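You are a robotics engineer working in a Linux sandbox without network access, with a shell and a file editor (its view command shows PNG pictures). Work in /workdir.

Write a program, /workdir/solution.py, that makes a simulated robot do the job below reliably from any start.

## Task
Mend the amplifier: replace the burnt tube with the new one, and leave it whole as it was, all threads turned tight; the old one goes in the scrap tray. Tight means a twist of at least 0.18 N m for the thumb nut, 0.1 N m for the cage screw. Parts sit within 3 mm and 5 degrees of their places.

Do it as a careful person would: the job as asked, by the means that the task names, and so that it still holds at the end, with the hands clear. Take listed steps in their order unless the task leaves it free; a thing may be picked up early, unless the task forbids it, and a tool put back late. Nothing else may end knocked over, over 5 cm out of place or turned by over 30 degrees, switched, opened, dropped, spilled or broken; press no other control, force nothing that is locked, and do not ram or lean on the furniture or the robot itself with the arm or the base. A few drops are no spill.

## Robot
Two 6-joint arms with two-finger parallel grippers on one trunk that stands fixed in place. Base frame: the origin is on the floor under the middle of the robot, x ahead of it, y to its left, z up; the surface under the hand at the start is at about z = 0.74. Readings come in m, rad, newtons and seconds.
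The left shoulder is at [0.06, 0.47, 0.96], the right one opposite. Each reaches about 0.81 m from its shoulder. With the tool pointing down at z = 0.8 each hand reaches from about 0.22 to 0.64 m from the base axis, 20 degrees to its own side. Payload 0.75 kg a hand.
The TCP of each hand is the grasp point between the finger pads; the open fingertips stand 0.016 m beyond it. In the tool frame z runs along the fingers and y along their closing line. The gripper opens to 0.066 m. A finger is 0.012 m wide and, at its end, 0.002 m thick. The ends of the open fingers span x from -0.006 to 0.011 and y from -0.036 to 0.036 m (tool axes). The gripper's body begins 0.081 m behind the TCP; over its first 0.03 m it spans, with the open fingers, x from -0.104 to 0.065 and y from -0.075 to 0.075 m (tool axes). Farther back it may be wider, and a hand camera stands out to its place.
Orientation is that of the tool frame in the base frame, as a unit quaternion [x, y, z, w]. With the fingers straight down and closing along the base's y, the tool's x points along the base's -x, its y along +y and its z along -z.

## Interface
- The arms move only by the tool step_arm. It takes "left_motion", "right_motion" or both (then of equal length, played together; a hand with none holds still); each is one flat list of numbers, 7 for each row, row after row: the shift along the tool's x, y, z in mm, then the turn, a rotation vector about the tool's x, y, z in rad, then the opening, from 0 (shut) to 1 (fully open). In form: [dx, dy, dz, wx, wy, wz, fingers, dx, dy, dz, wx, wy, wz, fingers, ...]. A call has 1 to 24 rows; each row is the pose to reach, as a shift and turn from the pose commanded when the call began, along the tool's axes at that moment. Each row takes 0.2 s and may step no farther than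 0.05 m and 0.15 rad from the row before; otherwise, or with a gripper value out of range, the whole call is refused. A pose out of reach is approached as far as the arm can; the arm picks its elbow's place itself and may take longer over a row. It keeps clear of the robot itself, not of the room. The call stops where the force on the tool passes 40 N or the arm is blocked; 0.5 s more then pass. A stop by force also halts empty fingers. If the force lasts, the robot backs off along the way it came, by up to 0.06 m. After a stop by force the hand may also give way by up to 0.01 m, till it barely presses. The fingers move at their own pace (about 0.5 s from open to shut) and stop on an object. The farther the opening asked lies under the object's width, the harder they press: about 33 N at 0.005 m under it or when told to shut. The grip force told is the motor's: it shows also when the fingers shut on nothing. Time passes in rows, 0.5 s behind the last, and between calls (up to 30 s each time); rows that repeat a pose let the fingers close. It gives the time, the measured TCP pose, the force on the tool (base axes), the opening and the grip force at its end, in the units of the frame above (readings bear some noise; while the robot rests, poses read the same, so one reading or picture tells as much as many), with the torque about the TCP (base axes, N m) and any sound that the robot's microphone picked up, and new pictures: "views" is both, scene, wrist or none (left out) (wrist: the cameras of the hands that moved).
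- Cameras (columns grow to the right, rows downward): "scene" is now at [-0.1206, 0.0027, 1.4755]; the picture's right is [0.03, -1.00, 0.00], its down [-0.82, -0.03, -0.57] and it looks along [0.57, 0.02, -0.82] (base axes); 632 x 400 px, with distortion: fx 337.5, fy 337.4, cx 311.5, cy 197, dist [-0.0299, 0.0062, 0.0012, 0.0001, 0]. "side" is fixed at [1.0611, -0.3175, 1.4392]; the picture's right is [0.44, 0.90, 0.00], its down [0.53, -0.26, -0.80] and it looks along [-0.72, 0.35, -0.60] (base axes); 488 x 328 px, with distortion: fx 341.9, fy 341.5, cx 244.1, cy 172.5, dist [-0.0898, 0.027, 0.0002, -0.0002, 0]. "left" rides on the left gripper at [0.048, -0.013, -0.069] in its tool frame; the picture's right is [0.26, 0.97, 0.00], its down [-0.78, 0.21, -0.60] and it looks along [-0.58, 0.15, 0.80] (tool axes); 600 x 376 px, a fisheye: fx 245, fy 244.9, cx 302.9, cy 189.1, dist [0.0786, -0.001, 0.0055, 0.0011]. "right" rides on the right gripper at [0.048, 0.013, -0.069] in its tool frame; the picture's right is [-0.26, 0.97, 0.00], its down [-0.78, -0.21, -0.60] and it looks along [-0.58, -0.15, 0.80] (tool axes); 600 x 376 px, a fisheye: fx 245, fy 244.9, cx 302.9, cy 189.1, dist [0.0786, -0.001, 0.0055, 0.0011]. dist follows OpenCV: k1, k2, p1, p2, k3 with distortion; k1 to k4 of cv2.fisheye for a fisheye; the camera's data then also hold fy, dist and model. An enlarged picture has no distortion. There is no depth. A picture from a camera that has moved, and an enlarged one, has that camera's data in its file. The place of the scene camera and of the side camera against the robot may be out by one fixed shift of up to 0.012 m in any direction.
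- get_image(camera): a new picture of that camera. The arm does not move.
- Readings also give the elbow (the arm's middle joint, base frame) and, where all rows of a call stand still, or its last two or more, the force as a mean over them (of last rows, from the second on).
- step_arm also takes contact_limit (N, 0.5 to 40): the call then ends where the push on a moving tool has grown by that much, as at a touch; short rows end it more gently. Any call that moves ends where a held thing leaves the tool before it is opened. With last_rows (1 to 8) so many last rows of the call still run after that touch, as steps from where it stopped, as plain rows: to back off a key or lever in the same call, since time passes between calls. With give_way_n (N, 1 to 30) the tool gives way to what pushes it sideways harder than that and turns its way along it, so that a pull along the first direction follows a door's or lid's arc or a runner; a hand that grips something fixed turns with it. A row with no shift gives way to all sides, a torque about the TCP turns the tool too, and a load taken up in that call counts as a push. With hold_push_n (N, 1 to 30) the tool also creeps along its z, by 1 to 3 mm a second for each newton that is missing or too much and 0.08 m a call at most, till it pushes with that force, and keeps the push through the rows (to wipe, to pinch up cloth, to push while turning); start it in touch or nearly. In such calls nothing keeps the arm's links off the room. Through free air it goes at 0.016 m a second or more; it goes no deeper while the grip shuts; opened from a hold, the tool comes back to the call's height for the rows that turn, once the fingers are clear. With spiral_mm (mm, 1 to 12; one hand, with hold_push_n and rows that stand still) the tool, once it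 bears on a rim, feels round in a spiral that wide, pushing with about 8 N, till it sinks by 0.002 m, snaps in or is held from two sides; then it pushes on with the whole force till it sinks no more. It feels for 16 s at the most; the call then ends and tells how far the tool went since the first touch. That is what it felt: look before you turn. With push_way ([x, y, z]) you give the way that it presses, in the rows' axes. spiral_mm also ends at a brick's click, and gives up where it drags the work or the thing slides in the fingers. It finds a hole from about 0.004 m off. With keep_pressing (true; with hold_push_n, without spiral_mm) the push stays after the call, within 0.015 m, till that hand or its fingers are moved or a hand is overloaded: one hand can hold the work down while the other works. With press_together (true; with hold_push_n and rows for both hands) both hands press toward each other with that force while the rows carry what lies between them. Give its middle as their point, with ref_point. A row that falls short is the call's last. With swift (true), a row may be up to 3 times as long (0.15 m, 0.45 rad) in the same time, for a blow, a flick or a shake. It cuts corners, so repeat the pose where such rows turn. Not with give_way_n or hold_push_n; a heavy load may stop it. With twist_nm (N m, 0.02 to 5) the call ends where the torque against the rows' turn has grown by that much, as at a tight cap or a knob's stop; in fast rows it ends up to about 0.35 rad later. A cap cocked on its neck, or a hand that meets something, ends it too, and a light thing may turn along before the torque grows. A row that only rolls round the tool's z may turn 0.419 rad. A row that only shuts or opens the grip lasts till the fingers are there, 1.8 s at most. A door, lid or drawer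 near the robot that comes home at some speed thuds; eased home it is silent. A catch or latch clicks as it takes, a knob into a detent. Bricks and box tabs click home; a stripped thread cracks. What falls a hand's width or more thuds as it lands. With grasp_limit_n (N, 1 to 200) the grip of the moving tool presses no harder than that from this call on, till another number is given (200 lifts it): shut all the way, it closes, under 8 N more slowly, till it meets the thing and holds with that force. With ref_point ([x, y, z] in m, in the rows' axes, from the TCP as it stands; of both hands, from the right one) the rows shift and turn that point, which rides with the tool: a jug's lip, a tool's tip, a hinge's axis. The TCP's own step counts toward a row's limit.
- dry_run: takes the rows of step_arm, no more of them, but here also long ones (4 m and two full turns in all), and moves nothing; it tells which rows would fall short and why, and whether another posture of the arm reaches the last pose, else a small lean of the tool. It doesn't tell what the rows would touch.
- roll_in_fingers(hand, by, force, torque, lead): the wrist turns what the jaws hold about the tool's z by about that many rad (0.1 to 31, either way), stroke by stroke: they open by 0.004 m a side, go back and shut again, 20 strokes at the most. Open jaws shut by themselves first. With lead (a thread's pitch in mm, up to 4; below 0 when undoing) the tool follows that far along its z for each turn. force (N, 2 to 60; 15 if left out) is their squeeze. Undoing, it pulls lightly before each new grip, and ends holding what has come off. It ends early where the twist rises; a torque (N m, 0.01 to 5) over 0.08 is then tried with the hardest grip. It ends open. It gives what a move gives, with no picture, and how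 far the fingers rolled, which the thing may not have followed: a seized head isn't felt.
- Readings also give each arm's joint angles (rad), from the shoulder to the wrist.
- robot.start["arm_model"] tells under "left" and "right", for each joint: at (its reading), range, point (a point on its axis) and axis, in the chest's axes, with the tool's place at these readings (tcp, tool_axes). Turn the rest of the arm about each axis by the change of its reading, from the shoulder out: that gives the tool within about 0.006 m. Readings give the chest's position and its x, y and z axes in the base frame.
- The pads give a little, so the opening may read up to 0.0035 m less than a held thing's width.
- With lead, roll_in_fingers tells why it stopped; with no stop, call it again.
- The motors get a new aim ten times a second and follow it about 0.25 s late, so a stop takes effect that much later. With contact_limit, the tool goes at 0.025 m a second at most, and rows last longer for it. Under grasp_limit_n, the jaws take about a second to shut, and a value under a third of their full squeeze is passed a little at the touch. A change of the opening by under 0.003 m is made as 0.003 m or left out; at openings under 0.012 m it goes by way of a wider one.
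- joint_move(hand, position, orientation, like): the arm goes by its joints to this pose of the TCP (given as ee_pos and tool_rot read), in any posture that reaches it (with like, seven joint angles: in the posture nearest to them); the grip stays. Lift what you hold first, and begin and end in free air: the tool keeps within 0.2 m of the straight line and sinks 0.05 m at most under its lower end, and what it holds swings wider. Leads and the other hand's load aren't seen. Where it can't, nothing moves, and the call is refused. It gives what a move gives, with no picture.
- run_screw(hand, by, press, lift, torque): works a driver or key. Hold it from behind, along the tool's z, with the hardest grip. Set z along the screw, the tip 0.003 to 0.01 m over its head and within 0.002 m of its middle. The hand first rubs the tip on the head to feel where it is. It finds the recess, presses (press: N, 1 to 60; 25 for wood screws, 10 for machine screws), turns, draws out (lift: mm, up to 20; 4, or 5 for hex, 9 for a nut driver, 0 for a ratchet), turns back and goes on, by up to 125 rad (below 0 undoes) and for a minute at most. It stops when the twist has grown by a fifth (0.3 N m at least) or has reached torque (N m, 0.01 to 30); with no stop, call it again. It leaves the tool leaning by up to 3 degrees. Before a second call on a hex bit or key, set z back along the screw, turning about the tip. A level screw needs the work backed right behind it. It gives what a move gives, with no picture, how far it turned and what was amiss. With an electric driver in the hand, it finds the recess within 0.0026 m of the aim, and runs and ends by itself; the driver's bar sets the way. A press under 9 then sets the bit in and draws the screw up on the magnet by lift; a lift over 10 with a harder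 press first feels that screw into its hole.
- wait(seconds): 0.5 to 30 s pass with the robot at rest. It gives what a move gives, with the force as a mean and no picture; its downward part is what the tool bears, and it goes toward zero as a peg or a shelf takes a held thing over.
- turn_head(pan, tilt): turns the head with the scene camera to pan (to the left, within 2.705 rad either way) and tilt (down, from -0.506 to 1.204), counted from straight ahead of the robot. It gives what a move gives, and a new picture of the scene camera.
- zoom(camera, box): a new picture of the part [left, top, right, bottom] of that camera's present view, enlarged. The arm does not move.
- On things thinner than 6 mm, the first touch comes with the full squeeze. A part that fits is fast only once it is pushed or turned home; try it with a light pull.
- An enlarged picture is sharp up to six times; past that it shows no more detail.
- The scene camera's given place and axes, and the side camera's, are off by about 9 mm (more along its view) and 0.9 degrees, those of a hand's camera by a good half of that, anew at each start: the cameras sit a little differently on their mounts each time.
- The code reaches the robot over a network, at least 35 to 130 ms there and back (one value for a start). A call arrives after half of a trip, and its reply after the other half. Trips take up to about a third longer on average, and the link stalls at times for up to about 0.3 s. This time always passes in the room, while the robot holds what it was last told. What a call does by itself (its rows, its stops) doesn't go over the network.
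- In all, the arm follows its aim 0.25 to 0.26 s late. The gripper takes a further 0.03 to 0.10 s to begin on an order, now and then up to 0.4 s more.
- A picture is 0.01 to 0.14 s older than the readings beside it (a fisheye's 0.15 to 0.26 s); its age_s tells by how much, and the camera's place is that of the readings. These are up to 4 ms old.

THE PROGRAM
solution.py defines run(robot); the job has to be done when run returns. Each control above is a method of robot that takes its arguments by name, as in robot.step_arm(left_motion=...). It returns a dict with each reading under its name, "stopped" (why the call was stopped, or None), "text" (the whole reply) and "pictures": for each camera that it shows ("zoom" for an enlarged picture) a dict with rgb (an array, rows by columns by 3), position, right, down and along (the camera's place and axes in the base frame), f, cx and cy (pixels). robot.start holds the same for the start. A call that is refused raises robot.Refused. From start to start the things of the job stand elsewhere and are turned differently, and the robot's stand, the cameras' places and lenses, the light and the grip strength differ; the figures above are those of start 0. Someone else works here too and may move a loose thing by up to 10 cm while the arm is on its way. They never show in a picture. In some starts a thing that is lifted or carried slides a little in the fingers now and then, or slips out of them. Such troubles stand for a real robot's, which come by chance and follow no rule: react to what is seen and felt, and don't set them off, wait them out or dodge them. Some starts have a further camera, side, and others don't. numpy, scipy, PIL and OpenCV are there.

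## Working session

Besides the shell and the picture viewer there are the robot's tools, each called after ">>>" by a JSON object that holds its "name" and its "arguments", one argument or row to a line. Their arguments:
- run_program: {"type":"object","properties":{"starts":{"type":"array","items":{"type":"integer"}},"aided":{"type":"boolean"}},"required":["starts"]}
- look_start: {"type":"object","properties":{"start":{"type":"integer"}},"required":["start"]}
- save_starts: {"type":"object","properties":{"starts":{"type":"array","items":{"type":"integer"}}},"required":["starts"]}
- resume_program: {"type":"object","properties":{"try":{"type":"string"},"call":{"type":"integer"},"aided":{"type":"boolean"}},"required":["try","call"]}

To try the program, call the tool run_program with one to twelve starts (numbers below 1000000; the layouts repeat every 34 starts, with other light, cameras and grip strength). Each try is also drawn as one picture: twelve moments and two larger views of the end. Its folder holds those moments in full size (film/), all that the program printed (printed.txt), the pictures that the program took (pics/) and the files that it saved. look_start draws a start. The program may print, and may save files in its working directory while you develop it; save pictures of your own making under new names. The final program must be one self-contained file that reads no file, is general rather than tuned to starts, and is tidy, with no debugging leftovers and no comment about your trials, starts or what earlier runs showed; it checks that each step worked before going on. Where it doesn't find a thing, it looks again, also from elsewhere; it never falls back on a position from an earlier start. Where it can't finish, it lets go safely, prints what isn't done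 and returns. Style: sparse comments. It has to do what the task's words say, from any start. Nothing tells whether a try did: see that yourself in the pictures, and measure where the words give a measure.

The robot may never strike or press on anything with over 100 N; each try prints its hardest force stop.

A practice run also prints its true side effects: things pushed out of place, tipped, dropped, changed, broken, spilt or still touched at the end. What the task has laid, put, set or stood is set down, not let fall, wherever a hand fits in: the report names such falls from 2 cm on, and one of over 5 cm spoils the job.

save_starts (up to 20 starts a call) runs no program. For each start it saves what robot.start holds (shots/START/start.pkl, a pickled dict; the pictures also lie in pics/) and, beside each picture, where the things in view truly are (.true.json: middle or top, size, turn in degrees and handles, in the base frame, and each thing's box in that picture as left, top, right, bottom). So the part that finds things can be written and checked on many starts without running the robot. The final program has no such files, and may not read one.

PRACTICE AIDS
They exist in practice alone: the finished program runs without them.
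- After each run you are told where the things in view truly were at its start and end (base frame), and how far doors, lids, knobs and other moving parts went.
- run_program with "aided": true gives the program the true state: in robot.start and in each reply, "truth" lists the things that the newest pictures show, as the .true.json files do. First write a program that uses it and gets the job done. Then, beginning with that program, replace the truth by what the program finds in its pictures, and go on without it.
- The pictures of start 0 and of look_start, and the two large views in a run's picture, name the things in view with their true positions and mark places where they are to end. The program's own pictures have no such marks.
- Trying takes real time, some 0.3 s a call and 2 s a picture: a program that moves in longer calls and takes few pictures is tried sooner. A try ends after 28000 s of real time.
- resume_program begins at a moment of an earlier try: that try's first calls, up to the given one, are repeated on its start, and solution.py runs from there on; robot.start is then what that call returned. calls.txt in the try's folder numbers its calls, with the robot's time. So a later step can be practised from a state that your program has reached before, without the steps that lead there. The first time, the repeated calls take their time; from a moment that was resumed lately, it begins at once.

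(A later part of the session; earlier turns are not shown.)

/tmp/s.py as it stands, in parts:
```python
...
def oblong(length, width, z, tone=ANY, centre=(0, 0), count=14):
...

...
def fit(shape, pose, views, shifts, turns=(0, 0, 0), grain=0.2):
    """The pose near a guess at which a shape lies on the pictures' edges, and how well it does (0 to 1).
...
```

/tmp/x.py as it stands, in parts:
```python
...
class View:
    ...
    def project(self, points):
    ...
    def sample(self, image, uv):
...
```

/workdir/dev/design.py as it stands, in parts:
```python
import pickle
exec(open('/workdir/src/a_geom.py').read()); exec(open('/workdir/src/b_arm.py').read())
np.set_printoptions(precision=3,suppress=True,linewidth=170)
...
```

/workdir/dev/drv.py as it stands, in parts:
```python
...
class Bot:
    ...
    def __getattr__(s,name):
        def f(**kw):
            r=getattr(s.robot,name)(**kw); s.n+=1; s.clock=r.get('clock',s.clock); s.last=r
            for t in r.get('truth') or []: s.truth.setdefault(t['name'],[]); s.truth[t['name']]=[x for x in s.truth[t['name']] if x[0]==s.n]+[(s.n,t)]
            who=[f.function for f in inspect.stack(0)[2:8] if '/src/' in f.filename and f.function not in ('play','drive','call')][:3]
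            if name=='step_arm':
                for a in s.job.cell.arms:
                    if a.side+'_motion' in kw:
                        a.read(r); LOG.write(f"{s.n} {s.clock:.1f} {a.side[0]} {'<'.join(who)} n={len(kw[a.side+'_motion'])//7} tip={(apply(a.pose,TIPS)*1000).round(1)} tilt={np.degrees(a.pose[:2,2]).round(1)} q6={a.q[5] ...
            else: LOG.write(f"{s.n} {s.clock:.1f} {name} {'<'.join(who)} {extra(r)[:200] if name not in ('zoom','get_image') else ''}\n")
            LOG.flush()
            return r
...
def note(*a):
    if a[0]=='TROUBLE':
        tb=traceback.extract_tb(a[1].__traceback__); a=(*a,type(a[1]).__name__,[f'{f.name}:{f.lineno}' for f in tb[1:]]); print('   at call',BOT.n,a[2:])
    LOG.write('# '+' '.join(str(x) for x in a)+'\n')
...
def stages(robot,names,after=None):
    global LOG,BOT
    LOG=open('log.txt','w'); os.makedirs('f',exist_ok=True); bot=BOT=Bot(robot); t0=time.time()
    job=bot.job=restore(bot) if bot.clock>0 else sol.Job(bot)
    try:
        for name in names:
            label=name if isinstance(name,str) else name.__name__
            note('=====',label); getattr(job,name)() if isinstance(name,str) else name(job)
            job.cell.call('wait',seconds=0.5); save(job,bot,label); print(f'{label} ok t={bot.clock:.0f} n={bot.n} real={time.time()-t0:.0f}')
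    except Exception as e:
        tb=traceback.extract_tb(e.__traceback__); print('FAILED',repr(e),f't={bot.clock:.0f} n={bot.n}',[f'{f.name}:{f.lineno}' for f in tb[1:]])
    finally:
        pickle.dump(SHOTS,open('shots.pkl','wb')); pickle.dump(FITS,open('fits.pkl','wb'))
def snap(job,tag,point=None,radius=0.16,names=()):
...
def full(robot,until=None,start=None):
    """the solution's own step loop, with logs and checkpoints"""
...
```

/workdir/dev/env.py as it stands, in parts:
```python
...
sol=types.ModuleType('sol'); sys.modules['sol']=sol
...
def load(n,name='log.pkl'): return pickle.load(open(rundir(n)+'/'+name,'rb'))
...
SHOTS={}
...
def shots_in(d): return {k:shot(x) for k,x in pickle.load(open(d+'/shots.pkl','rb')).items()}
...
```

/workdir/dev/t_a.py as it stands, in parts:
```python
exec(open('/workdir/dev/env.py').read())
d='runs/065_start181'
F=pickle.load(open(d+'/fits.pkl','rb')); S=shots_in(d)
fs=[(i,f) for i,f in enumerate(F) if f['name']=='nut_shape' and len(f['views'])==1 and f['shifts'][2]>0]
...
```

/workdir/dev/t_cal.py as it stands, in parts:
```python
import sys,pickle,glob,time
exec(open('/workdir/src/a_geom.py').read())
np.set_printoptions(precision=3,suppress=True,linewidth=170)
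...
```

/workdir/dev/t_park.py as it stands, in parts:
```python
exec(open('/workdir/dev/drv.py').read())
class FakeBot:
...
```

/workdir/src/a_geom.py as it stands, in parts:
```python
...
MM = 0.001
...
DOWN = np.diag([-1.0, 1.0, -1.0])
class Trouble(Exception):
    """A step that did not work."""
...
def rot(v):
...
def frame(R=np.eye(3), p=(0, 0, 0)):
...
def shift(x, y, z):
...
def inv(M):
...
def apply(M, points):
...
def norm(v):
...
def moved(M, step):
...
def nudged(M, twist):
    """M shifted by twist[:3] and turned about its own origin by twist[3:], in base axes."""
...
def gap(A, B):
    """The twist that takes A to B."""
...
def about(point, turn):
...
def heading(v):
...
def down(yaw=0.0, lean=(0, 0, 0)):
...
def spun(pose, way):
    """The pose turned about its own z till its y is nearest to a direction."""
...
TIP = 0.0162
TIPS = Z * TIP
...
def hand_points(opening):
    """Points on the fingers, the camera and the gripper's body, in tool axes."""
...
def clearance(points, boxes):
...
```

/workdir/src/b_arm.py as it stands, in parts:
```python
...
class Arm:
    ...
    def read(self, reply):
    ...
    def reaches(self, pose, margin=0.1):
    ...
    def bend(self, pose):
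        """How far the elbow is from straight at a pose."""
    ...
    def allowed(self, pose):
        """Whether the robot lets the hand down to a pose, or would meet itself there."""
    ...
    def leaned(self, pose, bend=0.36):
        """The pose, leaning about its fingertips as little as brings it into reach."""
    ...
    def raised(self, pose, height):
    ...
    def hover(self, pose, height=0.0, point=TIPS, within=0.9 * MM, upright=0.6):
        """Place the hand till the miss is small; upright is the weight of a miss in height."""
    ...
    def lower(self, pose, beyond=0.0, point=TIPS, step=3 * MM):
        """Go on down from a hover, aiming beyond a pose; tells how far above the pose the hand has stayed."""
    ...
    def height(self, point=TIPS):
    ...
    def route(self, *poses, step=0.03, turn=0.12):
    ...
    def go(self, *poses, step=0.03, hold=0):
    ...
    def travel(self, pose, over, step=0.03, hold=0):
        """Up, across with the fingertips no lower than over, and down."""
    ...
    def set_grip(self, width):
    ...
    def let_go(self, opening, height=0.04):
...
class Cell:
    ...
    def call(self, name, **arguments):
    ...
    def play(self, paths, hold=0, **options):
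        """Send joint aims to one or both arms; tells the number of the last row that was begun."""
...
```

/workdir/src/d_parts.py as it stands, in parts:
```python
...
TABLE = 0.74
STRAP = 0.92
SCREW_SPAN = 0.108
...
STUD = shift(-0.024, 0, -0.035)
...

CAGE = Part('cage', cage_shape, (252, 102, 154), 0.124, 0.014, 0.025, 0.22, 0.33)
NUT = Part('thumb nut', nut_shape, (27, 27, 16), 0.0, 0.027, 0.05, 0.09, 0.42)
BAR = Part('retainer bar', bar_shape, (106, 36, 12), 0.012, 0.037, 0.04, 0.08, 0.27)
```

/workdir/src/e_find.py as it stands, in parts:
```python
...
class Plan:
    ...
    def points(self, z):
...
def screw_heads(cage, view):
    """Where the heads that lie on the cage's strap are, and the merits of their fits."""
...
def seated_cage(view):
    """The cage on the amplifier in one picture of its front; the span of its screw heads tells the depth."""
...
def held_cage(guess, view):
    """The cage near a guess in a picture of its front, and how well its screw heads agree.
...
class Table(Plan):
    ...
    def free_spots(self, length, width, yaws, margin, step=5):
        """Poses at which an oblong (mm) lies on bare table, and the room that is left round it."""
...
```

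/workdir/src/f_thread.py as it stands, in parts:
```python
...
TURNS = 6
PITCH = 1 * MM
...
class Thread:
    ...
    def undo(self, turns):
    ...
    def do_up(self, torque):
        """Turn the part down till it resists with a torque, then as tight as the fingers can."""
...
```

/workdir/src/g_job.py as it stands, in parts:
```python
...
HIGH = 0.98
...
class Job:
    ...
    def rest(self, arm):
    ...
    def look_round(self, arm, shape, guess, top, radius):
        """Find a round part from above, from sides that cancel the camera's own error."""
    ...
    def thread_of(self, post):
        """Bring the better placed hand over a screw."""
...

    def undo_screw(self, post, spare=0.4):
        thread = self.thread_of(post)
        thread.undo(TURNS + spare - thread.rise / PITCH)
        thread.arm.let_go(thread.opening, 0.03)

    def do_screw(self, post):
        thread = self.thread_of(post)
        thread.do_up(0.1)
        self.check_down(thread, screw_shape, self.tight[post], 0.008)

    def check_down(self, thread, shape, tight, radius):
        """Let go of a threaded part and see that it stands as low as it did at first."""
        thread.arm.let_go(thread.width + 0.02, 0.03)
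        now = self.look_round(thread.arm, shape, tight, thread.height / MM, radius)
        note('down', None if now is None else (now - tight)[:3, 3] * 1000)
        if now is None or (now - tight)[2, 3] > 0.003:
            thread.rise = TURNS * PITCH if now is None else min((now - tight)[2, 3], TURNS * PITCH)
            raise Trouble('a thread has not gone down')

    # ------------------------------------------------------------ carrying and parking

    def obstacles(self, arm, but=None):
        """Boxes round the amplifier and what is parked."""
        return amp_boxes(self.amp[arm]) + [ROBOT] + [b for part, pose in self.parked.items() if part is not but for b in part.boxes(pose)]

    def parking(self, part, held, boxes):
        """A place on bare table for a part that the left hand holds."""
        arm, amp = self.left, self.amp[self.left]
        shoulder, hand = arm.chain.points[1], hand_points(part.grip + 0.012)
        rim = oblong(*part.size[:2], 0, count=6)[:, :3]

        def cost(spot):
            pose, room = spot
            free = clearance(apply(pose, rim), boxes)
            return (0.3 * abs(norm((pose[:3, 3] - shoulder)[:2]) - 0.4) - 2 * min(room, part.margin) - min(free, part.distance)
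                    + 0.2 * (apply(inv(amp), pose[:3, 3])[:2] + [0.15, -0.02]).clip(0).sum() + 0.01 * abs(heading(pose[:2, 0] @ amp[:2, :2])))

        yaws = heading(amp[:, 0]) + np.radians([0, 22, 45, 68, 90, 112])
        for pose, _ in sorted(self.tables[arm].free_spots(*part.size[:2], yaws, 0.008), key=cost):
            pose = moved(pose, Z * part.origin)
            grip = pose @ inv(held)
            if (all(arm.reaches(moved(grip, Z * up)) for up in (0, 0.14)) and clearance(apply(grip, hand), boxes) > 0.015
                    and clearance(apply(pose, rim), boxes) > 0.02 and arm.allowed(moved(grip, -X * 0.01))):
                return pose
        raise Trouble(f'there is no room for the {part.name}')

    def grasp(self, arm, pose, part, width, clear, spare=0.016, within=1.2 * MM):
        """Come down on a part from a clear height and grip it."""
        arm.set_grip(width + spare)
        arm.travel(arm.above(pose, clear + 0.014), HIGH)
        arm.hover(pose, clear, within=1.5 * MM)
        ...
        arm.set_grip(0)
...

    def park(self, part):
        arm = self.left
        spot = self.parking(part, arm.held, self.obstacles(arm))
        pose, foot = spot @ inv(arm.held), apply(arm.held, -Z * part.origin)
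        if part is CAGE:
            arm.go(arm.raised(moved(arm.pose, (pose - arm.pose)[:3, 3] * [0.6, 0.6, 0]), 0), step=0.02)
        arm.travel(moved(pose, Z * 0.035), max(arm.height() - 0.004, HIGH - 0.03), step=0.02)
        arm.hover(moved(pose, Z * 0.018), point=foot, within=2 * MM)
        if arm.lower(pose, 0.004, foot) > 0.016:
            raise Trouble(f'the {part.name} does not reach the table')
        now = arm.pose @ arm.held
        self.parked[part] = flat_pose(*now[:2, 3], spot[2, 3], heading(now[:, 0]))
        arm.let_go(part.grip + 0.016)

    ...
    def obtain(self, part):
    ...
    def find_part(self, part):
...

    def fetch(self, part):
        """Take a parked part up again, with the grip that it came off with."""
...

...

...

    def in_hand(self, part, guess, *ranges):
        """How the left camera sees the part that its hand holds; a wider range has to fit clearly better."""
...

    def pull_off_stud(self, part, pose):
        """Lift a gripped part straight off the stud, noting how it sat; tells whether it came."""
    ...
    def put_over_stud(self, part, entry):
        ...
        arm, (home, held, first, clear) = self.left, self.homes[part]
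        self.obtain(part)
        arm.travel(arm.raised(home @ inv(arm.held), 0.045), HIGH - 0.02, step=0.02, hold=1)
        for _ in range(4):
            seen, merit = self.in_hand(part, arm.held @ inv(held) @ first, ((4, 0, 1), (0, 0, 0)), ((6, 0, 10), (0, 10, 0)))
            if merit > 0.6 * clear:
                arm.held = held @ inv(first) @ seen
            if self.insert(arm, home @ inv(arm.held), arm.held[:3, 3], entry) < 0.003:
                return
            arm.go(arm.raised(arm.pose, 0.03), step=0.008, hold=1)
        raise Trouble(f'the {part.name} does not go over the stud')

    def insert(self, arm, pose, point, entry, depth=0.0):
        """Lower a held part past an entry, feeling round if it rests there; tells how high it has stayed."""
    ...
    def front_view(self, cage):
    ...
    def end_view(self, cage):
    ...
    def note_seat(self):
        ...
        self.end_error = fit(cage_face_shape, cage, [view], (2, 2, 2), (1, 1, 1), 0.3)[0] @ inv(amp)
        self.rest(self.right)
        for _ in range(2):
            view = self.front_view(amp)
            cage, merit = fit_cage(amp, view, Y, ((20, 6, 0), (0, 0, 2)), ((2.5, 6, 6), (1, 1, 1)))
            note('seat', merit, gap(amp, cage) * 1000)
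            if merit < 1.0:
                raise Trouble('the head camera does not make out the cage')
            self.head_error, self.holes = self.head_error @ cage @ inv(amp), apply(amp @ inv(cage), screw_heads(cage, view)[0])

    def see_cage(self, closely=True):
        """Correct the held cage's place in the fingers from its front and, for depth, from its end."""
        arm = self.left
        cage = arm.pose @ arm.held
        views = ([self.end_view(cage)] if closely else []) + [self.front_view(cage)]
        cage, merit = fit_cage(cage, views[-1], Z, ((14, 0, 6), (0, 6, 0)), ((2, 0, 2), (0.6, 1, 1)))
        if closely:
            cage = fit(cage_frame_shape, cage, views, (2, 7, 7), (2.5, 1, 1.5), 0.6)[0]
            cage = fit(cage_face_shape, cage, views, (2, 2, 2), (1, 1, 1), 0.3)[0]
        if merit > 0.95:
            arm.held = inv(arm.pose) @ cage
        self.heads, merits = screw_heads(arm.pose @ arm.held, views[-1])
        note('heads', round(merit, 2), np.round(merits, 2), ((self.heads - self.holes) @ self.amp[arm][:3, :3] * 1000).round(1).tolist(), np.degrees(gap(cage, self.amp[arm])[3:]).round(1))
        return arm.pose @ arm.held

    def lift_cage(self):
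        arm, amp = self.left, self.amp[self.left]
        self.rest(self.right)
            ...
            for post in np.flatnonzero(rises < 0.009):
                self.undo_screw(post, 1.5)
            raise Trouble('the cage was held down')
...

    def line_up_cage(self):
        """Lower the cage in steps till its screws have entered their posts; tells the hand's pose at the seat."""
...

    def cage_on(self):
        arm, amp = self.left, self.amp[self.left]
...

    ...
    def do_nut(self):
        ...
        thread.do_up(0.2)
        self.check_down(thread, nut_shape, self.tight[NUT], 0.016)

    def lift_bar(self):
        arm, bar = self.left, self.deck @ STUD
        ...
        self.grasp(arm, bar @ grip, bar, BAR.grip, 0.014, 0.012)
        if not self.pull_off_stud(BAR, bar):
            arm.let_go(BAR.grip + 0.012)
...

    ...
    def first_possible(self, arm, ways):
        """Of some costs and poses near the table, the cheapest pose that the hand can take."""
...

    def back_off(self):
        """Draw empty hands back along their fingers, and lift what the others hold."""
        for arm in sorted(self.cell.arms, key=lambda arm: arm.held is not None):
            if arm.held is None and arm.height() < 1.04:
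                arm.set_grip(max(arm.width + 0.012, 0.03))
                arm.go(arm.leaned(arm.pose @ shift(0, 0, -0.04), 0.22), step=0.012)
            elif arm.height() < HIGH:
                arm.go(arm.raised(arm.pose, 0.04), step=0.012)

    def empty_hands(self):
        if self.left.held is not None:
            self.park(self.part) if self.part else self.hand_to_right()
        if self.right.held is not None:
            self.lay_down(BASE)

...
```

```bash
cd /workdir && cat > /tmp/ed.py <<'EOF'
def sub(p,a,b,cnt=1):
    s=open(p).read()
    assert s.count(a)>=1,('missing',a[:60])
    assert cnt==0 or s.count(a)==cnt,('count',s.count(a),a[:60])
    open(p,'w').write(s.replace(a,b))
def between(p,a,b,new):
    s=open(p).read(); assert s.count(a)==1,('a',s.count(a),a); i=s.index(a); j=s.index(b,i+1)
    open(p,'w').write(s[:i]+new+s[j:])
G='/workdir/src/g_job.py'; B='/workdir/src/b_arm.py'; E='/workdir/src/e_find.py'; T='/workdir/src/f_thread.py'; D='/workdir/src/d_parts.py'; A='/workdir/src/a_geom.py'
EOF
python - <<'EOF'
exec(open('/tmp/ed.py').read())
between(G,"    def undo_screw(self","    # ------------------------------------------------------------ carrying",'''    def undo_screw(self, post, spare=0.4):
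        thread = self.thread_of(post)
        thread.undo(TURNS + spare - thread.rise / PITCH)
        self.check_rise(thread, screw_shape, self.tight[post], TURNS * PITCH)

    def do_screw(self, post):
        thread = self.thread_of(post)
        thread.do_up(0.1)
        self.check_rise(thread, screw_shape, self.tight[post], 0.0)

    def check_rise(self, thread, shape, tight, rise):
        """Let go of a threaded part and see that it stands so much higher than it did at first."""
        thread.arm.let_go(thread.width + 0.02, 0.03)
        now = self.look_round(thread.arm, shape, moved(tight, Z * rise), thread.height / MM, thread.width / 2 + 0.0025)
        note('rise', None if now is None else (now - tight)[:3, 3] * 1000)
        if now is None or abs((now - tight)[2, 3] - rise) > 0.003:
            thread.rise = TURNS * PITCH if now is None else float(np.clip((now - tight)[2, 3], 0, TURNS * PITCH))
            raise Trouble('a thread has not gone all the way')

''')
sub(G,"self.check_down(thread, nut_shape, self.tight[NUT], 0.016)","self.check_rise(thread, nut_shape, self.tight[NUT], 0.0)")
between(G,"    def parking(self","    def grasp(self",'''    def parking(self, part, grips, boxes):
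        """A place on bare table where the left hand can get at a part with each of some grips."""
        arm, amp = self.left, self.amp[self.left]
        shoulder, hand = arm.chain.points[1], hand_points(part.grip + 0.012)
        rim = oblong(*part.size[:2], 0, count=6)[:, :3]

        def cost(spot):
            pose, room = spot
            free = clearance(apply(pose, rim), boxes)
            return (0.3 * abs(norm((pose[:3, 3] - shoulder)[:2]) - 0.4) - 2 * min(room, part.margin) - min(free, part.distance)
                    + 0.2 * (apply(inv(amp), pose[:3, 3])[:2] + [0.15, -0.02]).clip(0).sum() + 0.01 * abs(heading(pose[:2, 0] @ amp[:2, :2])))

        def suits(tool, spare):
            return (clearance(apply(tool, hand), boxes) > spare and all(arm.reaches(moved(tool, Z * up)) for up in (0, 0.14))
                    and arm.allowed(moved(tool, -X * 0.01)))

        yaws = heading(amp[:, 0]) + np.radians([0, 22, 45, 68, 90, 112] + [-22, -45, -68] * (part is not CAGE))
        spots = [moved(pose, Z * part.origin) for pose, _ in sorted(self.tables[arm].free_spots(*part.size[:2], yaws, 0.008), key=cost)]
        for spare in (0.015, 0.007):
            for pose in spots:
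                if clearance(apply(pose, rim), boxes) > 1.3 * spare and all(suits(pose @ grip, spare) for grip in grips):
                    return pose
        raise Trouble(f'there is no room for the {part.name}')

''')
between(G,"    def park(self","        arm.hover(moved(pose, Z * 0.018)",'''    def park(self, part):
        arm, boxes = self.left, self.obstacles(self.left)
        if part is NUT and BAR not in self.homes:
            boxes += BAR.boxes(self.parking(BAR, [self.bar_grip()], boxes))
        grips = [inv(arm.held)] + [self.grips[part]] * (not self.usual(part))
        spot = self.parking(part, grips, boxes)
        pose, foot = spot @ inv(arm.held), apply(arm.held, -Z * part.origin)
        if part is CAGE:
            top = arm.raised(arm.pose, max(0, STRAP + 0.145 - arm.height()))
            arm.go(top, arm.raised(moved(top, (pose - top)[:3, 3] * [0.6, 0.6, 0]), 0), step=0.02)
        arm.travel(moved(pose, Z * 0.035), max(arm.height() - 0.004, HIGH - 0.03), step=0.02)
''')
between(G,"    def fetch(self","    def in_hand(self",'''    def usual(self, part):
        """Whether the left hand holds a part about as it did when it took it off."""
        return norm(gap(inv(self.left.held), self.grips[part])[3:]) < 0.2

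    def fetch(self, part):
        """Take a parked part up again; if that needs another grip than the usual one, it is first moved."""
        arm, hand = self.left, hand_points(part.grip + 0.016)
        for _ in range(3):
            found, boxes, ways = self.find_part(part), self.obstacles(arm, part), []
            for turn in np.arange(-np.pi, np.pi, np.pi / 8 if part is NUT else np.pi):
                for lean in (0, -0.3, 0.3, -0.6, 0.6, -0.8, 0.8):
                    pose = found @ frame(rot(Z * turn)) @ self.grips[part] @ about(TIPS / 2, Y * lean)
                    pose = moved(pose, Z * max(0, TABLE + 0.002 - apply(pose, hand)[:, 2].min()))
                    room = min(clearance(apply(moved(pose, Z * up), hand), boxes) for up in (0, 0.05))
                    odd = lean != 0 or (abs(turn) > 0.1 and part is not NUT)
                    if room > 0.004 and pose[2, 2] < -0.6:
                        ways.append((0.002 * abs(turn) + 0.004 * abs(lean) + 0.012 * odd - min(room, 0.02), pose))
            pose = self.first_possible(arm, ways)
            self.grasp(arm, pose, spun(found, pose[:3, 1]) if part is NUT else found, part.grip, 0.026 if part is CAGE else 0.018)
            del self.parked[part]
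            if self.usual(part):
                return
            self.park(part)
        raise Trouble(f'the {part.name} cannot be taken up')

''')
sub(G,"""        self.obtain(part)
        arm.travel(arm.raised(home""","""        self.obtain(part)
        arm.held[1, 3] = held[1, 3]
        arm.travel(arm.raised(home""")
sub(G,"((4, 0, 1), (0, 0, 0)), ((6, 0, 10), (0, 10, 0)))","((4, 1, 1), (0, 0, 0)), ((6, 1, 10), (0, 10, 0)))")
sub(G,"""            if self.insert(arm, home @ inv(arm.held), arm.held[:3, 3], entry) < 0.003:
                return
""","""            height = self.insert(arm, home @ inv(arm.held), arm.held[:3, 3], entry)
            if height < 0.003 and norm((arm.pose @ arm.held - home)[:2, 3]) < 0.007:
                return
""")
between(G,"        self.rest(self.right)\n        for _ in range(2):\n            view = self.front_view(amp)","    def lift_cage(self",'''        self.rest(self.right)
        for _ in range(2):
            view = self.front_view(amp)
            cage = seated_cage(view)
            heads, merits = screw_heads(cage, view)
            note('seat', merits, gap(amp, cage) * 1000)
            if min(merits) < 0.5:
                raise Trouble('the head camera does not make out the cage')
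            self.head_error, self.holes = self.head_error @ cage @ inv(amp), apply(amp @ inv(cage), heads)

    def see_cage(self, closely=True):
        """Correct the held cage's place in the fingers from its front and, for depth, from its end."""
        arm = self.left
        cage = arm.pose @ arm.held
        views = ([self.end_view(cage)] if closely else []) + [self.front_view(cage)]
        cage, merit = held_cage(cage, views[-1])
        if closely:
            cage = fit(cage_frame_shape, cage, views, (2, 7, 7), (2.5, 1, 1.5), 0.6)[0]
            cage = fit(cage_face_shape, cage, views, (2, 2, 2), (1, 1, 1), 0.3)[0]
        if merit > 0.95:
            arm.held = inv(arm.pose) @ cage
        self.heads = screw_heads(arm.pose @ arm.held, views[-1])[0]
        note('heads', round(merit, 2), ((self.heads - self.holes) @ self.amp[arm][:3, :3] * 1000).round(1).tolist(), np.degrees(gap(cage, self.amp[arm])[3:]).round(1))
        return arm.pose @ arm.held

''')
sub(G,"self.undo_screw(post, 1.5)","self.undo_screw(post, 1.0)")
between(G,"    def line_up_cage(self","    def cage_on(self",'''    def screws_enter(self, goal):
        """Lower the cage till its screws' tips are in the posts; one that misses tips over, and is lifted off again."""
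        arm = self.left
        hanging, eye = apply(inv(arm.pose @ arm.held), self.heads), apply(inv(self.head_error), self.cell.head.eye)
        for up in (0.009, 0.0075, 0.006, 0.0045):
            arm.lower(moved(goal, Z * up), point=arm.held[:3, 3])
            expected = apply(self.see_cage(), hanging)
            heights, sight = (self.heads - self.holes)[:, 2], expected - eye
            expected -= sight * ((TURNS * PITCH - heights).clip(0) / sight[:, 2])[:, None]
            note('shifts', (self.heads - expected)[:, :2].ravel() * 1000)
            if norm((self.heads - expected)[:, :2]).max() > 1.6 * MM:
                arm.go(moved(arm.pose, Z * 0.012), step=0.004)
                self.see_cage()
                # A screw that has caught in its thread holds the cage down.
                return (self.heads - self.holes)[:, 2].min() < 0.008
            if heights.max() < 0.0072:
                break
        return True

    def line_up_cage(self):
        """Lower the cage in steps till its screws have entered their posts; tells the hand's pose at the seat."""
        arm, amp = self.left, self.amp[self.left]
        self.see_cage()
        goal = amp @ inv(arm.held)
        for attempt in range(12):
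            arm.hover(moved(goal, Z * 0.022), point=arm.held[:3, 3], within=1.0 * MM, upright=0.25)
            for up, within in ((0.017, 2.0), (0.0125, 1.0)):
                arm.lower(moved(goal, Z * up), point=arm.held[:3, 3])
                tilt = gap(self.see_cage(), amp)[3:5]
                off = self.holes - self.heads
                if max(norm(off[:, :2]).max(), 0.11 * norm(tilt)) > (within + 0.1 * attempt) * MM:
                    yaw = (off[1] - off[0]) @ amp[:3, 1] / (2 * SCREW_SPAN)
                    goal = nudged(goal @ arm.held, 0.7 * np.r_[off.mean(0) + Z * up, tilt, yaw]) @ inv(arm.held)
                    break
            else:
                if self.screws_enter(goal):
                    break
        return goal

''')
between(G,"    def lift_bar(self","        if not self.pull_off_stud(BAR",'''    def bar_grip(self):
        grips = [shift(0, 0, -0.010) @ frame(rot(-Y * lean) @ DOWN) @ shift(-2 * MM, 0, -TIP) for lean in np.arange(0, 0.6, 0.02)]
        return next((g for g in grips if self.left.bend(moved(self.deck @ STUD @ g, Z * 0.045)) > 0.5), grips[-1])

    def lift_bar(self):
        arm, bar = self.left, self.deck @ STUD
        self.grasp(arm, bar @ self.bar_grip(), bar, BAR.grip, 0.014, 0.012)
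''')
between(G,"    def back_off(self","    def empty_hands(self",'''    def back_off(self):
        """Draw empty hands back along their fingers, and lift what the others hold unless it is stuck."""
        for arm in sorted(self.cell.arms, key=lambda arm: arm.held is not None):
            if arm.held is not None and arm.height() < HIGH:
                start = arm.height()
                self.cell.play({arm: arm.route(arm.raised(arm.pose, 0.04), step=0.008)})
                if self.cell.cut and arm.height() < start + 0.01:
                    arm.held = None
            if arm.held is None and arm.height() < 1.04:
                arm.set_grip(max(arm.width + 0.012, 0.03))
                arm.go(arm.leaned(arm.pose @ shift(0, 0, -0.04), 0.22), step=0.012)

''')
sub(D,"0.124, 0.014, 0.025, 0.22, 0.33)","0.124, 0.014, 0.045, 0.22, 0.33)")
EOF
python build.py /tmp/s.py
```

```text
/tmp/s.py 2206 lines
```

```bash
cd /workdir && python - <<'EOF'
exec(open('/tmp/ed.py').read())
sub(G,"""                off = self.holes - self.heads
                if max(""","""                off = self.holes - self.heads
                if off[:, 2].max() > -0.0065:
                    return goal
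                if max(""")
EOF
cat > solution.py <<'EOF'
exec(open('/workdir/dev/drv.py').read())
def tilts(job):
    r=job.cell.call('get_image',camera='scene'); return [t['tilt'] for t in r.get('truth') or [] if 'screw' in t['name'] and 'cage' in t['name']]
class Next(Exception): pass
_se=sol.Job.screws_enter; _see=sol.Job.see_cage; WATCH=[0]
def see(self,closely=True):
    M=_see(self,closely)
    if WATCH[0]: note('tilts',tilts(self))
    return M
def se(self,goal):
    WATCH[0]=1; ok=_se(self,goal); WATCH[0]=0; note('entered',ok); raise Next(ok)
sol.Job.screws_enter=se; sol.Job.see_cage=see
def run(robot):
    full(robot,until='cageoff'); job=BOT.job; arm=job.left; amp=job.amp[arm]; holes=job.holes.copy(); first=True
    try:
        offs=[(0,2.2),(2.2,0),(0,-2.2),(-2.2,0),(0,1.6),(1.6,0),(0,-1.6),(0,1.0),(0,0)]
        for o in offs:
            note('===== off',o); job.holes=holes+amp[:3,:2]@np.array(o)*MM
            try:
                job.cage_on() if first else job.line_up_cage()
            except Next as e:
                first=False; print(o,e,end='; ')
                if e.args[0]:
                    arm.go(moved(arm.pose,Z*0.012),step=0.004); job.see_cage()
                    if (job.heads-job.holes)[:,2].min()<0.008: print('caught'); break
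    except Exception as e: print('FAILED',repr(e),[f'{f.name}:{f.lineno}' for f in traceback.extract_tb(e.__traceback__)[1:]])
    pickle.dump(SHOTS,open('shots.pkl','wb')); pickle.dump(FITS,open('fits.pkl','wb'))
EOF
```

```text
(no output)
```

>>> {"name": "run_program", "arguments": {
  "starts": [321,310,263,201],
  "aided": true
}}

```text
start 321: the program ran to its end; ended at 858 s after 684 calls; force stops 0; side effects: pa cage is still touched; picture: runs/079_start321/film.png
truly, at the start (base frame, m): tube retainer bar middle [0.459, 0.134, 0.879], turned -90.0 degrees; tube cage middle [0.459, 0.11, 0.873], turned -90.0 degrees; rectifier tube middle [0.459, 0.044, 0.838], turned -90.0 degrees; tube middle [0.459, 0.098, 0.842], turned -90.0 degrees; tube middle [0.34, -0.2, 0.789], turned -90.0 degrees; thumb nut middle [0.459, 0.134, 0.893], turned -90.0 degrees; cage screw middle [0.459, 0.218, 0.916], turned -90.0 degrees; burnt tube middle [0.459, 0.17, 0.842], turned -90.0 degrees; scrap top [0.524, -0.257, 0.744], turned -147.0 degrees; tube power amplifier middle [0.495, 0.11, 0.829], turned -90.0 degrees; cross screwdriver middle [0.516, -0.078, 0.755], turned -6.0 degrees
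truly, at the end (base frame, m): tube retainer bar middle [0.459, 0.134, 0.879], turned -90.0 degrees; tube cage middle [0.461, 0.11, 0.886], turned -91.0 degrees; rectifier tube middle [0.459, 0.044, 0.838], turned -90.0 degrees; tube middle [0.459, 0.098, 0.842], turned -90.0 degrees; tube middle [0.34, -0.2, 0.789], turned -90.0 degrees; thumb nut middle [0.459, 0.134, 0.893], turned -90.0 degrees; cage screw middle [0.459, 0.217, 0.93], turned 36.0 degrees; cage screw middle [0.46, 0.001, 0.929], turned -18.0 degrees; burnt tube middle [0.459, 0.17, 0.842], turned -90.0 degrees; scrap top [0.524, -0.257, 0.744], turned -147.0 degrees; tube power amplifier middle [0.495, 0.11, 0.829], turned -90.0 degrees; cross screwdriver middle [0.516, -0.078, 0.755], turned -6.0 degrees; scrap tray middle [0.524, -0.257, 0.756], turned -147.0 degrees; leaflet middle [0.753, 0.018, 0.873], turned -96.0 degrees
['cageoff@207'] t=383 n=207 real=520 cpu=21
(0, 2.2) False; (2.2, 0) False; (0, -2.2) True; (-2.2, 0) False; (0, 1.6) True; (1.6, 0) False; (0, -1.6) False; (0, 1.0) True; (0, 0) True;

start 310: the program ran to its end; ended at 604 s after 510 calls; force stops 0; side effects: pa cage is still touched; picture: runs/079_start310/film.png
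truly, at the start (base frame, m): tube retainer bar middle [0.336, 0.172, 0.879], turned -45.0 degrees; tube cage middle [0.353, 0.155, 0.873], turned -45.0 degrees; rectifier tube middle [0.4, 0.108, 0.838], turned -45.0 degrees; tube middle [0.361, 0.146, 0.842], turned -45.0 degrees; tube middle [0.339, 0.005, 0.755], turned 88.0 degrees; thumb nut middle [0.336, 0.172, 0.893], turned -45.0 degrees; cage screw middle [0.276, 0.231, 0.916], turned -45.0 degrees; cage screw middle [0.429, 0.078, 0.916], turned -45.0 degrees; burnt tube middle [0.31, 0.197, 0.842], turned -45.0 degrees; scrap top [0.609, -0.059, 0.744], turned -55.0 degrees; tube power amplifier middle [0.378, 0.18, 0.829], turned -45.0 degrees; leaflet middle [0.655, 0.282, 0.873], turned -35.0 degrees; cross screwdriver middle [0.525, 0.034, 0.755], turned 48.0 degrees; scrap tray middle [0.609, -0.059, 0.756], turned -55.0 degrees
truly, at the end (base frame, m): tube retainer bar middle [0.336, 0.172, 0.879], turned -45.0 degrees; tube cage middle [0.352, 0.157, 0.886], turned -45.0 degrees; rectifier tube middle [0.399, 0.108, 0.838], turned -45.0 degrees; tube middle [0.361, 0.146, 0.842], turned -45.0 degrees; tube middle [0.339, 0.005, 0.755], turned 88.0 degrees; thumb nut middle [0.336, 0.172, 0.893], turned -45.0 degrees; cage screw middle [0.276, 0.233, 0.93], turned 8.0 degrees; cage screw middle [0.428, 0.079, 0.927], turned 138.0 degrees; burnt tube middle [0.31, 0.197, 0.842], turned -45.0 degrees; scrap top [0.609, -0.059, 0.744], turned -55.0 degrees; tube power amplifier middle [0.378, 0.18, 0.829], turned -45.0 degrees; cross screwdriver middle [0.525, 0.034, 0.755], turned 48.0 degrees; scrap tray middle [0.609, -0.059, 0.756], turned -55.0 degrees; leaflet middle [0.665, 0.308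, 0.873], turned -43.0 degrees
['cageoff@171'] t=324 n=171 real=437 cpu=19
(0, 2.2) False; (2.2, 0) False; (0, -2.2) False; (-2.2, 0) False; (0, 1.6) False; (1.6, 0) False; (0, -1.6) False; (0, 1.0) False; (0, 0) True;

start 263: the program ran to its end; ended at 466 s after 370 calls; force stops 0; side effects: pa cage is still touched; picture: runs/079_start263/film.png
truly, at the start (base frame, m): tube retainer bar middle [0.409, 0.134, 0.879], turned -90.0 degrees; tube cage middle [0.409, 0.11, 0.873], turned -90.0 degrees; rectifier tube middle [0.409, 0.044, 0.838], turned -90.0 degrees; tube middle [0.409, 0.098, 0.842], turned -90.0 degrees; tube middle [0.256, 0.062, 0.755], turned -5.0 degrees; thumb nut middle [0.409, 0.134, 0.893], turned -90.0 degrees; cage screw middle [0.409, 0.218, 0.916], turned -90.0 degrees; cage screw middle [0.409, 0.002, 0.916], turned -90.0 degrees; burnt tube middle [0.409, 0.17, 0.842], turned -90.0 degrees; scrap top [0.468, -0.228, 0.744], turned -128.0 degrees; tube power amplifier middle [0.445, 0.11, 0.829], turned -90.0 degrees; cross screwdriver middle [0.457, -0.099, 0.755], turned -5.0 degrees; scrap tray middle [0.468, -0.228, 0.756], turned -128.0 degrees
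truly, at the end (base frame, m): tube retainer bar middle [0.409, 0.134, 0.879], turned -90.0 degrees; tube cage middle [0.41, 0.11, 0.884], turned -90.0 degrees; rectifier tube middle [0.409, 0.044, 0.838], turned -90.0 degrees; tube middle [0.409, 0.098, 0.842], turned -90.0 degrees; tube middle [0.256, 0.062, 0.755], turned -5.0 degrees; thumb nut middle [0.409, 0.134, 0.893], turned -90.0 degrees; cage screw middle [0.409, 0.217, 0.925], turned 38.0 degrees; cage screw middle [0.41, 0.002, 0.929], turned 33.0 degrees; burnt tube middle [0.409, 0.17, 0.842], turned -90.0 degrees; scrap top [0.468, -0.228, 0.744], turned -128.0 degrees; tube power amplifier middle [0.445, 0.11, 0.829], turned -90.0 degrees; cross screwdriver middle [0.457, -0.099, 0.755], turned -5.0 degrees; scrap tray middle [0.468, -0.228, 0.756], turned -128.0 degrees; leaflet middle [0.734, -0.01, 0.873], turned -93.0 degrees
['cageoff@171'] t=326 n=171 real=435 cpu=21
(0, 2.2) False; (2.2, 0) False; (0, -2.2) False; (-2.2, 0) False; (0, 1.6) False; (1.6, 0) True; caught

start 201: the program ran to its end; ended at 581 s after 491 calls; force stops 0; side effects: pa cage is still touched; picture: runs/079_start201/film.png
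truly, at the start (base frame, m): tube retainer bar middle [0.336, 0.172, 0.879], turned -45.0 degrees; tube cage middle [0.353, 0.155, 0.873], turned -45.0 degrees; rectifier tube middle [0.4, 0.108, 0.838], turned -45.0 degrees; tube middle [0.361, 0.146, 0.842], turned -45.0 degrees; tube middle [0.385, -0.03, 0.755], turned -86.0 degrees; thumb nut middle [0.336, 0.172, 0.893], turned -45.0 degrees; cage screw middle [0.276, 0.231, 0.916], turned -45.0 degrees; burnt tube middle [0.31, 0.197, 0.842], turned -45.0 degrees; scrap top [0.613, -0.096, 0.744], turned 130.0 degrees; tube power amplifier middle [0.378, 0.18, 0.829], turned -45.0 degrees; cross screwdriver middle [0.562, 0.045, 0.755], turned 43.0 degrees
truly, at the end (base frame, m): tube retainer bar middle [0.336, 0.172, 0.879], turned -45.0 degrees; tube cage middle [0.353, 0.156, 0.886], turned -45.0 degrees; rectifier tube middle [0.4, 0.108, 0.838], turned -45.0 degrees; tube middle [0.361, 0.146, 0.842], turned -45.0 degrees; tube middle [0.385, -0.03, 0.755], turned -86.0 degrees; thumb nut middle [0.336, 0.172, 0.893], turned -45.0 degrees; cage screw middle [0.276, 0.231, 0.93], turned 84.0 degrees; cage screw middle [0.429, 0.079, 0.928], turned 64.0 degrees; burnt tube middle [0.31, 0.197, 0.842], turned -45.0 degrees; scrap top [0.613, -0.096, 0.744], turned 130.0 degrees; tube power amplifier middle [0.378, 0.18, 0.829], turned -45.0 degrees; cross screwdriver middle [0.562, 0.045, 0.755], turned 43.0 degrees; scrap tray middle [0.613, -0.096, 0.756], turned 130.0 degrees; leaflet middle [0.607, 0.375, 0.873], turned -52.0 degrees
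['cageoff@178'] t=341 n=178 real=455 cpu=19
(0, 2.2) False; (2.2, 0) False; (0, -2.2) False; (-2.2, 0) False; (0, 1.6) False; (1.6, 0) True; (0, -1.6) True; (0, 1.0) False; (0, 0) True;
```

```bash
cd /workdir && cat > dev/t_sh.py <<'EOF'
import sys,re,glob
for d in sorted(glob.glob(f'/workdir/runs/{sys.argv[1]}_*')):
    print(d[-8:]); last=None; line=''
    for l in open(d+'/log.txt'):
        if l.startswith('# rise ') or l.startswith('# seat'): print(' ',l.strip()[:70])
        if '===== off' in l: line=l.strip()[11:]
        if l.startswith('# heads'): last=eval(re.search(r'(\[\[.*\]\])',l)[1])
        if l.startswith('# tilts'): t=eval(l[8:])
        if l.startswith('# shifts'):
            s=[round(float(x),1) for x in re.findall(r'-?\d+\.\d*',l)]; line+=f" | h{last[0][2]},{last[1][2]} t{t[0]},{t[1] if len(t)>1 else '?'} s{(s[0]**2+s[1]**2)**.5:.1f},{(s[2]**2+s[3]**2)**.5:.1f}"
        if l.startswith('# entered'): print(line,l.split()[-1][0],t)
EOF
python dev/t_sh.py 079
```

```text
start201
  # seat (0.8466888500584496, 0.7794626686308119) [-5.3103  2.7975 25.68
  # seat (0.8354295475615395, 0.7925420883629057) [ 0.3008  0.1967 -0.46
  # rise [ 0.3156 -0.353   6.2328]
  # rise [0.0927 0.1201 6.7754]
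 (0, 2.2) | h8.9,8.4 t1,1 s0.7,2.0 F [1, 1]
 (2.2, 0) | h9.9,9.6 t1,5 s0.1,0.8 | h7.2,7.5 t14,14 s3.2,2.5 F [1, 1]
 (0, -2.2) | h8.6,10.1 t0,0 s1.2,0.4 | h6.7,8.0 t0,0 s2.0,1.6 F [0, 0]
 (-2.2, 0) | h8.9,8.8 t0,0 s0.8,1.1 | h7.8,7.3 t0,0 s1.6,1.7 F [1, 1]
 (0, 1.6) | h7.9,8.9 t3,0 s1.3,1.1 | h6.0,7.7 t0,1 s1.3,1.4 | h4.1,5.6 t0,0 s1.8,1.6 F [1, 1]
 (1.6, 0) | h9.4,9.5 t0,0 s0.2,0.3 | h7.5,8.3 t0,0 s1.3,0.9 | h4.9,5.5 t0,0 s1.5,1.0 T [0, 0]
 (0, -1.6) | h7.7,7.7 t0,0 s0.4,0.8 | h5.0,5.3 t0,0 s0.7,1.0 T [0, 0]
 (0, 1.0) | h9.4,9.4 t0,0 s0.6,0.7 | h7.4,7.5 t0,0 s1.5,1.5 | h5.9,5.8 t0,0 s2.0,1.3 F [0, 0]
 (0, 0) | h8.9,9.4 t0,0 s0.4,0.4 | h6.9,7.7 t0,0 s0.3,0.6 | h5.1,5.6 t0,0 s0.9,0.4 T [0, 0]
start263
  # seat (0.8132637573613061, 0.8236356129248937) [-2.3175 -1.8107 16.83
  # seat (0.8157275898589028, 0.818801580203904) [ 0.1889  0.184  -0.257
  # rise [-0.1461  0.2432  6.1408]
  # rise [-0.2877  0.0147  5.5578]
 (0, 2.2) | h9.2,9.1 t8,7 s0.7,0.5 | h7.8,8.1 t11,7 s1.3,0.5 | h7.3,7.8 t12,6 s1.7,0.7 F [1, 1]
 (2.2, 0) | h8.1,8.7 t0,1 s1.8,1.4 F [1, 1]
 (0, -2.2) | h8.8,8.7 t1,11 s0.8,3.6 F [1, 1]
 (-2.2, 0) | h8.8,9.2 t2,11 s1.6,2.5 F [1, 1]
 (0, 1.6) | h9.9,9.4 t5,8 s0.6,0.7 | h8.9,8.5 t11,10 s1.4,0.7 | h7.4,7.6 t13,11 s1.8,0.2 F [1, 1]
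 (1.6, 0) | h8.1,9.2 t0,0 s1.2,0.2 | h6.3,6.0 t0,0 s0.9,0.9 T [0, 0]
start310
  # seat (0.8377613342470593, 0.8032515197992325) [ 7.6723  6.3798 11.82
  # seat (0.8432866914404763, 0.7938339842690362) [-0.226  -0.0992  0.37
  # rise [ 0.3245 -0.5495  6.45  ]
  # rise [ 0.2435 -0.2949  6.7695]
 (0, 2.2) | h9.4,9.7 t10,0 s1.1,1.4 | h8.8,9.4 t7,0 s0.3,1.9 F [1, 1]
 (2.2, 0) | h8.9,9.6 t0,0 s1.1,1.4 | h9.1,9.7 t0,0 s1.3,1.3 | h9.5,9.2 t7,9 s1.8,2.7 F [1, 1]
 (0, -2.2) | h12.9,7.2 t2,35 s1.1,5.1 F [2, 2]
 (-2.2, 0) | h7.9,9.3 t19,9 s0.5,0.8 | h5.9,7.8 t25,13 s0.2,2.7 F [1, 1]
 (0, 1.6) | h9.4,9.4 t0,1 s0.5,1.6 | h7.9,9.1 t1,1 s1.5,1.7 F [1, 1]
 (1.6, 0) | h9.3,8.7 t14,6 s3.9,2.7 F [1, 1]
 (0, -1.6) | h7.3,7.7 t0,0 s0.7,1.4 | h6.4,7.0 t0,0 s1.0,2.0 F [1, 1]
 (0, 1.0) | h9.1,9.3 t2,2 s1.9,2.4 F [1, 1]
 (0, 0) | h8.2,7.9 t20,0 s0.4,1.4 | h7.5,7.2 t21,0 s0.4,1.2 | h6.4,6.5 t24,0 s0.6,1.4 T [24, 0]
start321
  # seat (0.8021879941225052, 0.7956975019640393) [ 3.2143 -3.313   8.38
  # seat (0.7996680372291141, 0.8011630607975854) [-0.2792 -0.0152  0.08
  # rise [0.2049 0.1385 6.201 ]
  # rise [-0.4634  0.4086  6.9113]
 (0, 2.2) | h10.3,10.7 t0,0 s0.2,0.3 | h8.9,9.1 t5,9 s0.1,1.0 | h8.5,8.4 t4,7 s1.1,0.4 | h8.2,7.3 t4,10 s1.6,0.9 F [1, 1]
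 (2.2, 0) | h7.6,8.4 t13,0 s4.0,1.3 F [1, 1]
 (0, -2.2) | h7.9,8.5 t0,0 s1.2,0.8 | h6.4,4.5 t0,0 s1.4,1.5 T [0, 0]
 (-2.2, 0) | h9.0,10.9 t9,0 s1.4,0.3 | h7.5,9.3 t13,9 s1.7,1.7 F [1, 1]
 (0, 1.6) | h10.7,9.6 t1,8 s0.2,0.7 | h10.7,8.6 t1,10 s0.2,1.2 | h10.5,8.3 t1,7 s0.1,0.6 | h10.7,8.3 t1,6 s0.1,0.3 T [1, 6]
 (1.6, 0) | h9.6,6.6 t2,23 s0.1,2.4 F [2, 2]
 (0, -1.6) | h8.7,9.3 t1,0 s0.1,1.2 | h8.7,7.9 t1,0 s0.1,2.1 F [2, 1]
 (0, 1.0) | h9.7,9.4 t1,9 s0.2,0.3 | h9.5,8.4 t1,13 s0.2,1.5 | h8.6,7.4 t1,11 s0.3,0.5 | h8.3,6.9 t1,10 s0.4,0.4 T [1, 10]
 (0, 0) | h8.5,8.2 t1,6 s0.1,1.5 | h8.0,6.5 t2,2 s0.0,0.4 | h8.1,6.3 t2,3 s0.1,0.6 | h7.9,6.4 t2,4 s0.1,0.6 T [2, 4]
```

```bash
cd /workdir && cat > dev/t_ncc.py <<'EOF'
exec(open('/workdir/dev/env.py').read())
import re
def patch(v,p,r):
    g=np.arange(-r,r+0.1,0.25)*MM; P=p+Z*0.003+g[None,:,None]*v.pose[:3,0]+g[:,None,None]*v.pose[:3,1]
    return np.log(v.sample(v.grey,v.project(P))+14)
rows=[]; ims=[]
for d in sorted(_g.glob('runs/079_*')):
    F=pickle.load(open(d+'/fits.pkl','rb')); S=shots_in(d)
    fs=[f for f in F if f['name']=='cage_face_shape' and f['shifts']==(2,0,2)]
    ev=[]; 
    for l in open(d+'/log.txt'):
        if l.startswith('# heads'): ev.append(dict(h=eval(re.search(r'(\[\[.*\]\])',l)[1])))
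        if l.startswith('# tilts'): ev[-1]['t']=eval(l[8:])
        if l.startswith('# shifts'): ev[-1]['s']=1
    assert len(ev)==len(fs),(len(ev),len(fs))
    for e,f in zip(ev,fs):
        v=S[f['views'][0]]; heads=screw_heads(f['pose'],v)[0]
        if 't' not in e: ref=[patch(v,p,4) for p in heads]; big=[patch(v,p,8) for p in heads]; h0=e['h']
        elif 's' in e and len(e['t'])==2:
            for k in (0,1):
                now=patch(v,heads[k],8); n=cv2.matchTemplate(now,ref[k],cv2.TM_CCOEFF_NORMED).max()
                rows.append((e['t'][k],n,int(d[-3:]),k)); ims.append((e['t'][k],n,np.vstack([big[k],now])))
rows=np.array(sorted(rows))
for lo,hi in ((0,0),(1,2),(3,6),(7,9),(10,13),(14,40)):
    r=rows[(rows[:,0]>=lo)&(rows[:,0]<=hi)]; print(lo,hi,len(r),np.sort(r[:,1]).round(2)[:14] if hi<3 else np.sort(r[:,1]).round(2))
ims.sort(key=lambda x:x[:2]); sel=ims[:10]+ims[-30:]
t=[cv2.putText(cv2.resize(((i-3.2)*110).clip(0,255).astype(np.uint8),None,fx=1.5,fy=1.5),f'{a} {n:.2f}',(2,12),0,0.4,255) for a,n,i in sel]
cv2.imwrite('v/a.png',np.vstack([np.hstack(t[i:i+10]) for i in range(0,40,10)]))
EOF
rm -f v/a.png; python dev/t_ncc.py
```

```text
0 0 63 [0.56 0.82 0.82 0.85 0.86 0.86 0.86 0.87 0.87 0.89 0.89 0.89 0.9  0.9 ]
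1 2 29 [0.83 0.87 0.89 0.91 0.92 0.92 0.92 0.93 0.93 0.94 0.94 0.94 0.94 0.95]
3 6 12 [0.82 0.85 0.87 0.89 0.89 0.91 0.92 0.92 0.93 0.93 0.93 0.94]
7 9 15 [0.68 0.78 0.79 0.79 0.82 0.82 0.82 0.82 0.83 0.85 0.85 0.86 0.86 0.87 0.88]
10 13 17 [0.67 0.68 0.7  0.71 0.72 0.72 0.73 0.74 0.74 0.76 0.76 0.78 0.79 0.79 0.81 0.83 0.84]
14 40 10 [0.25 0.56 0.62 0.62 0.63 0.64 0.65 0.73 0.83 0.84]
```

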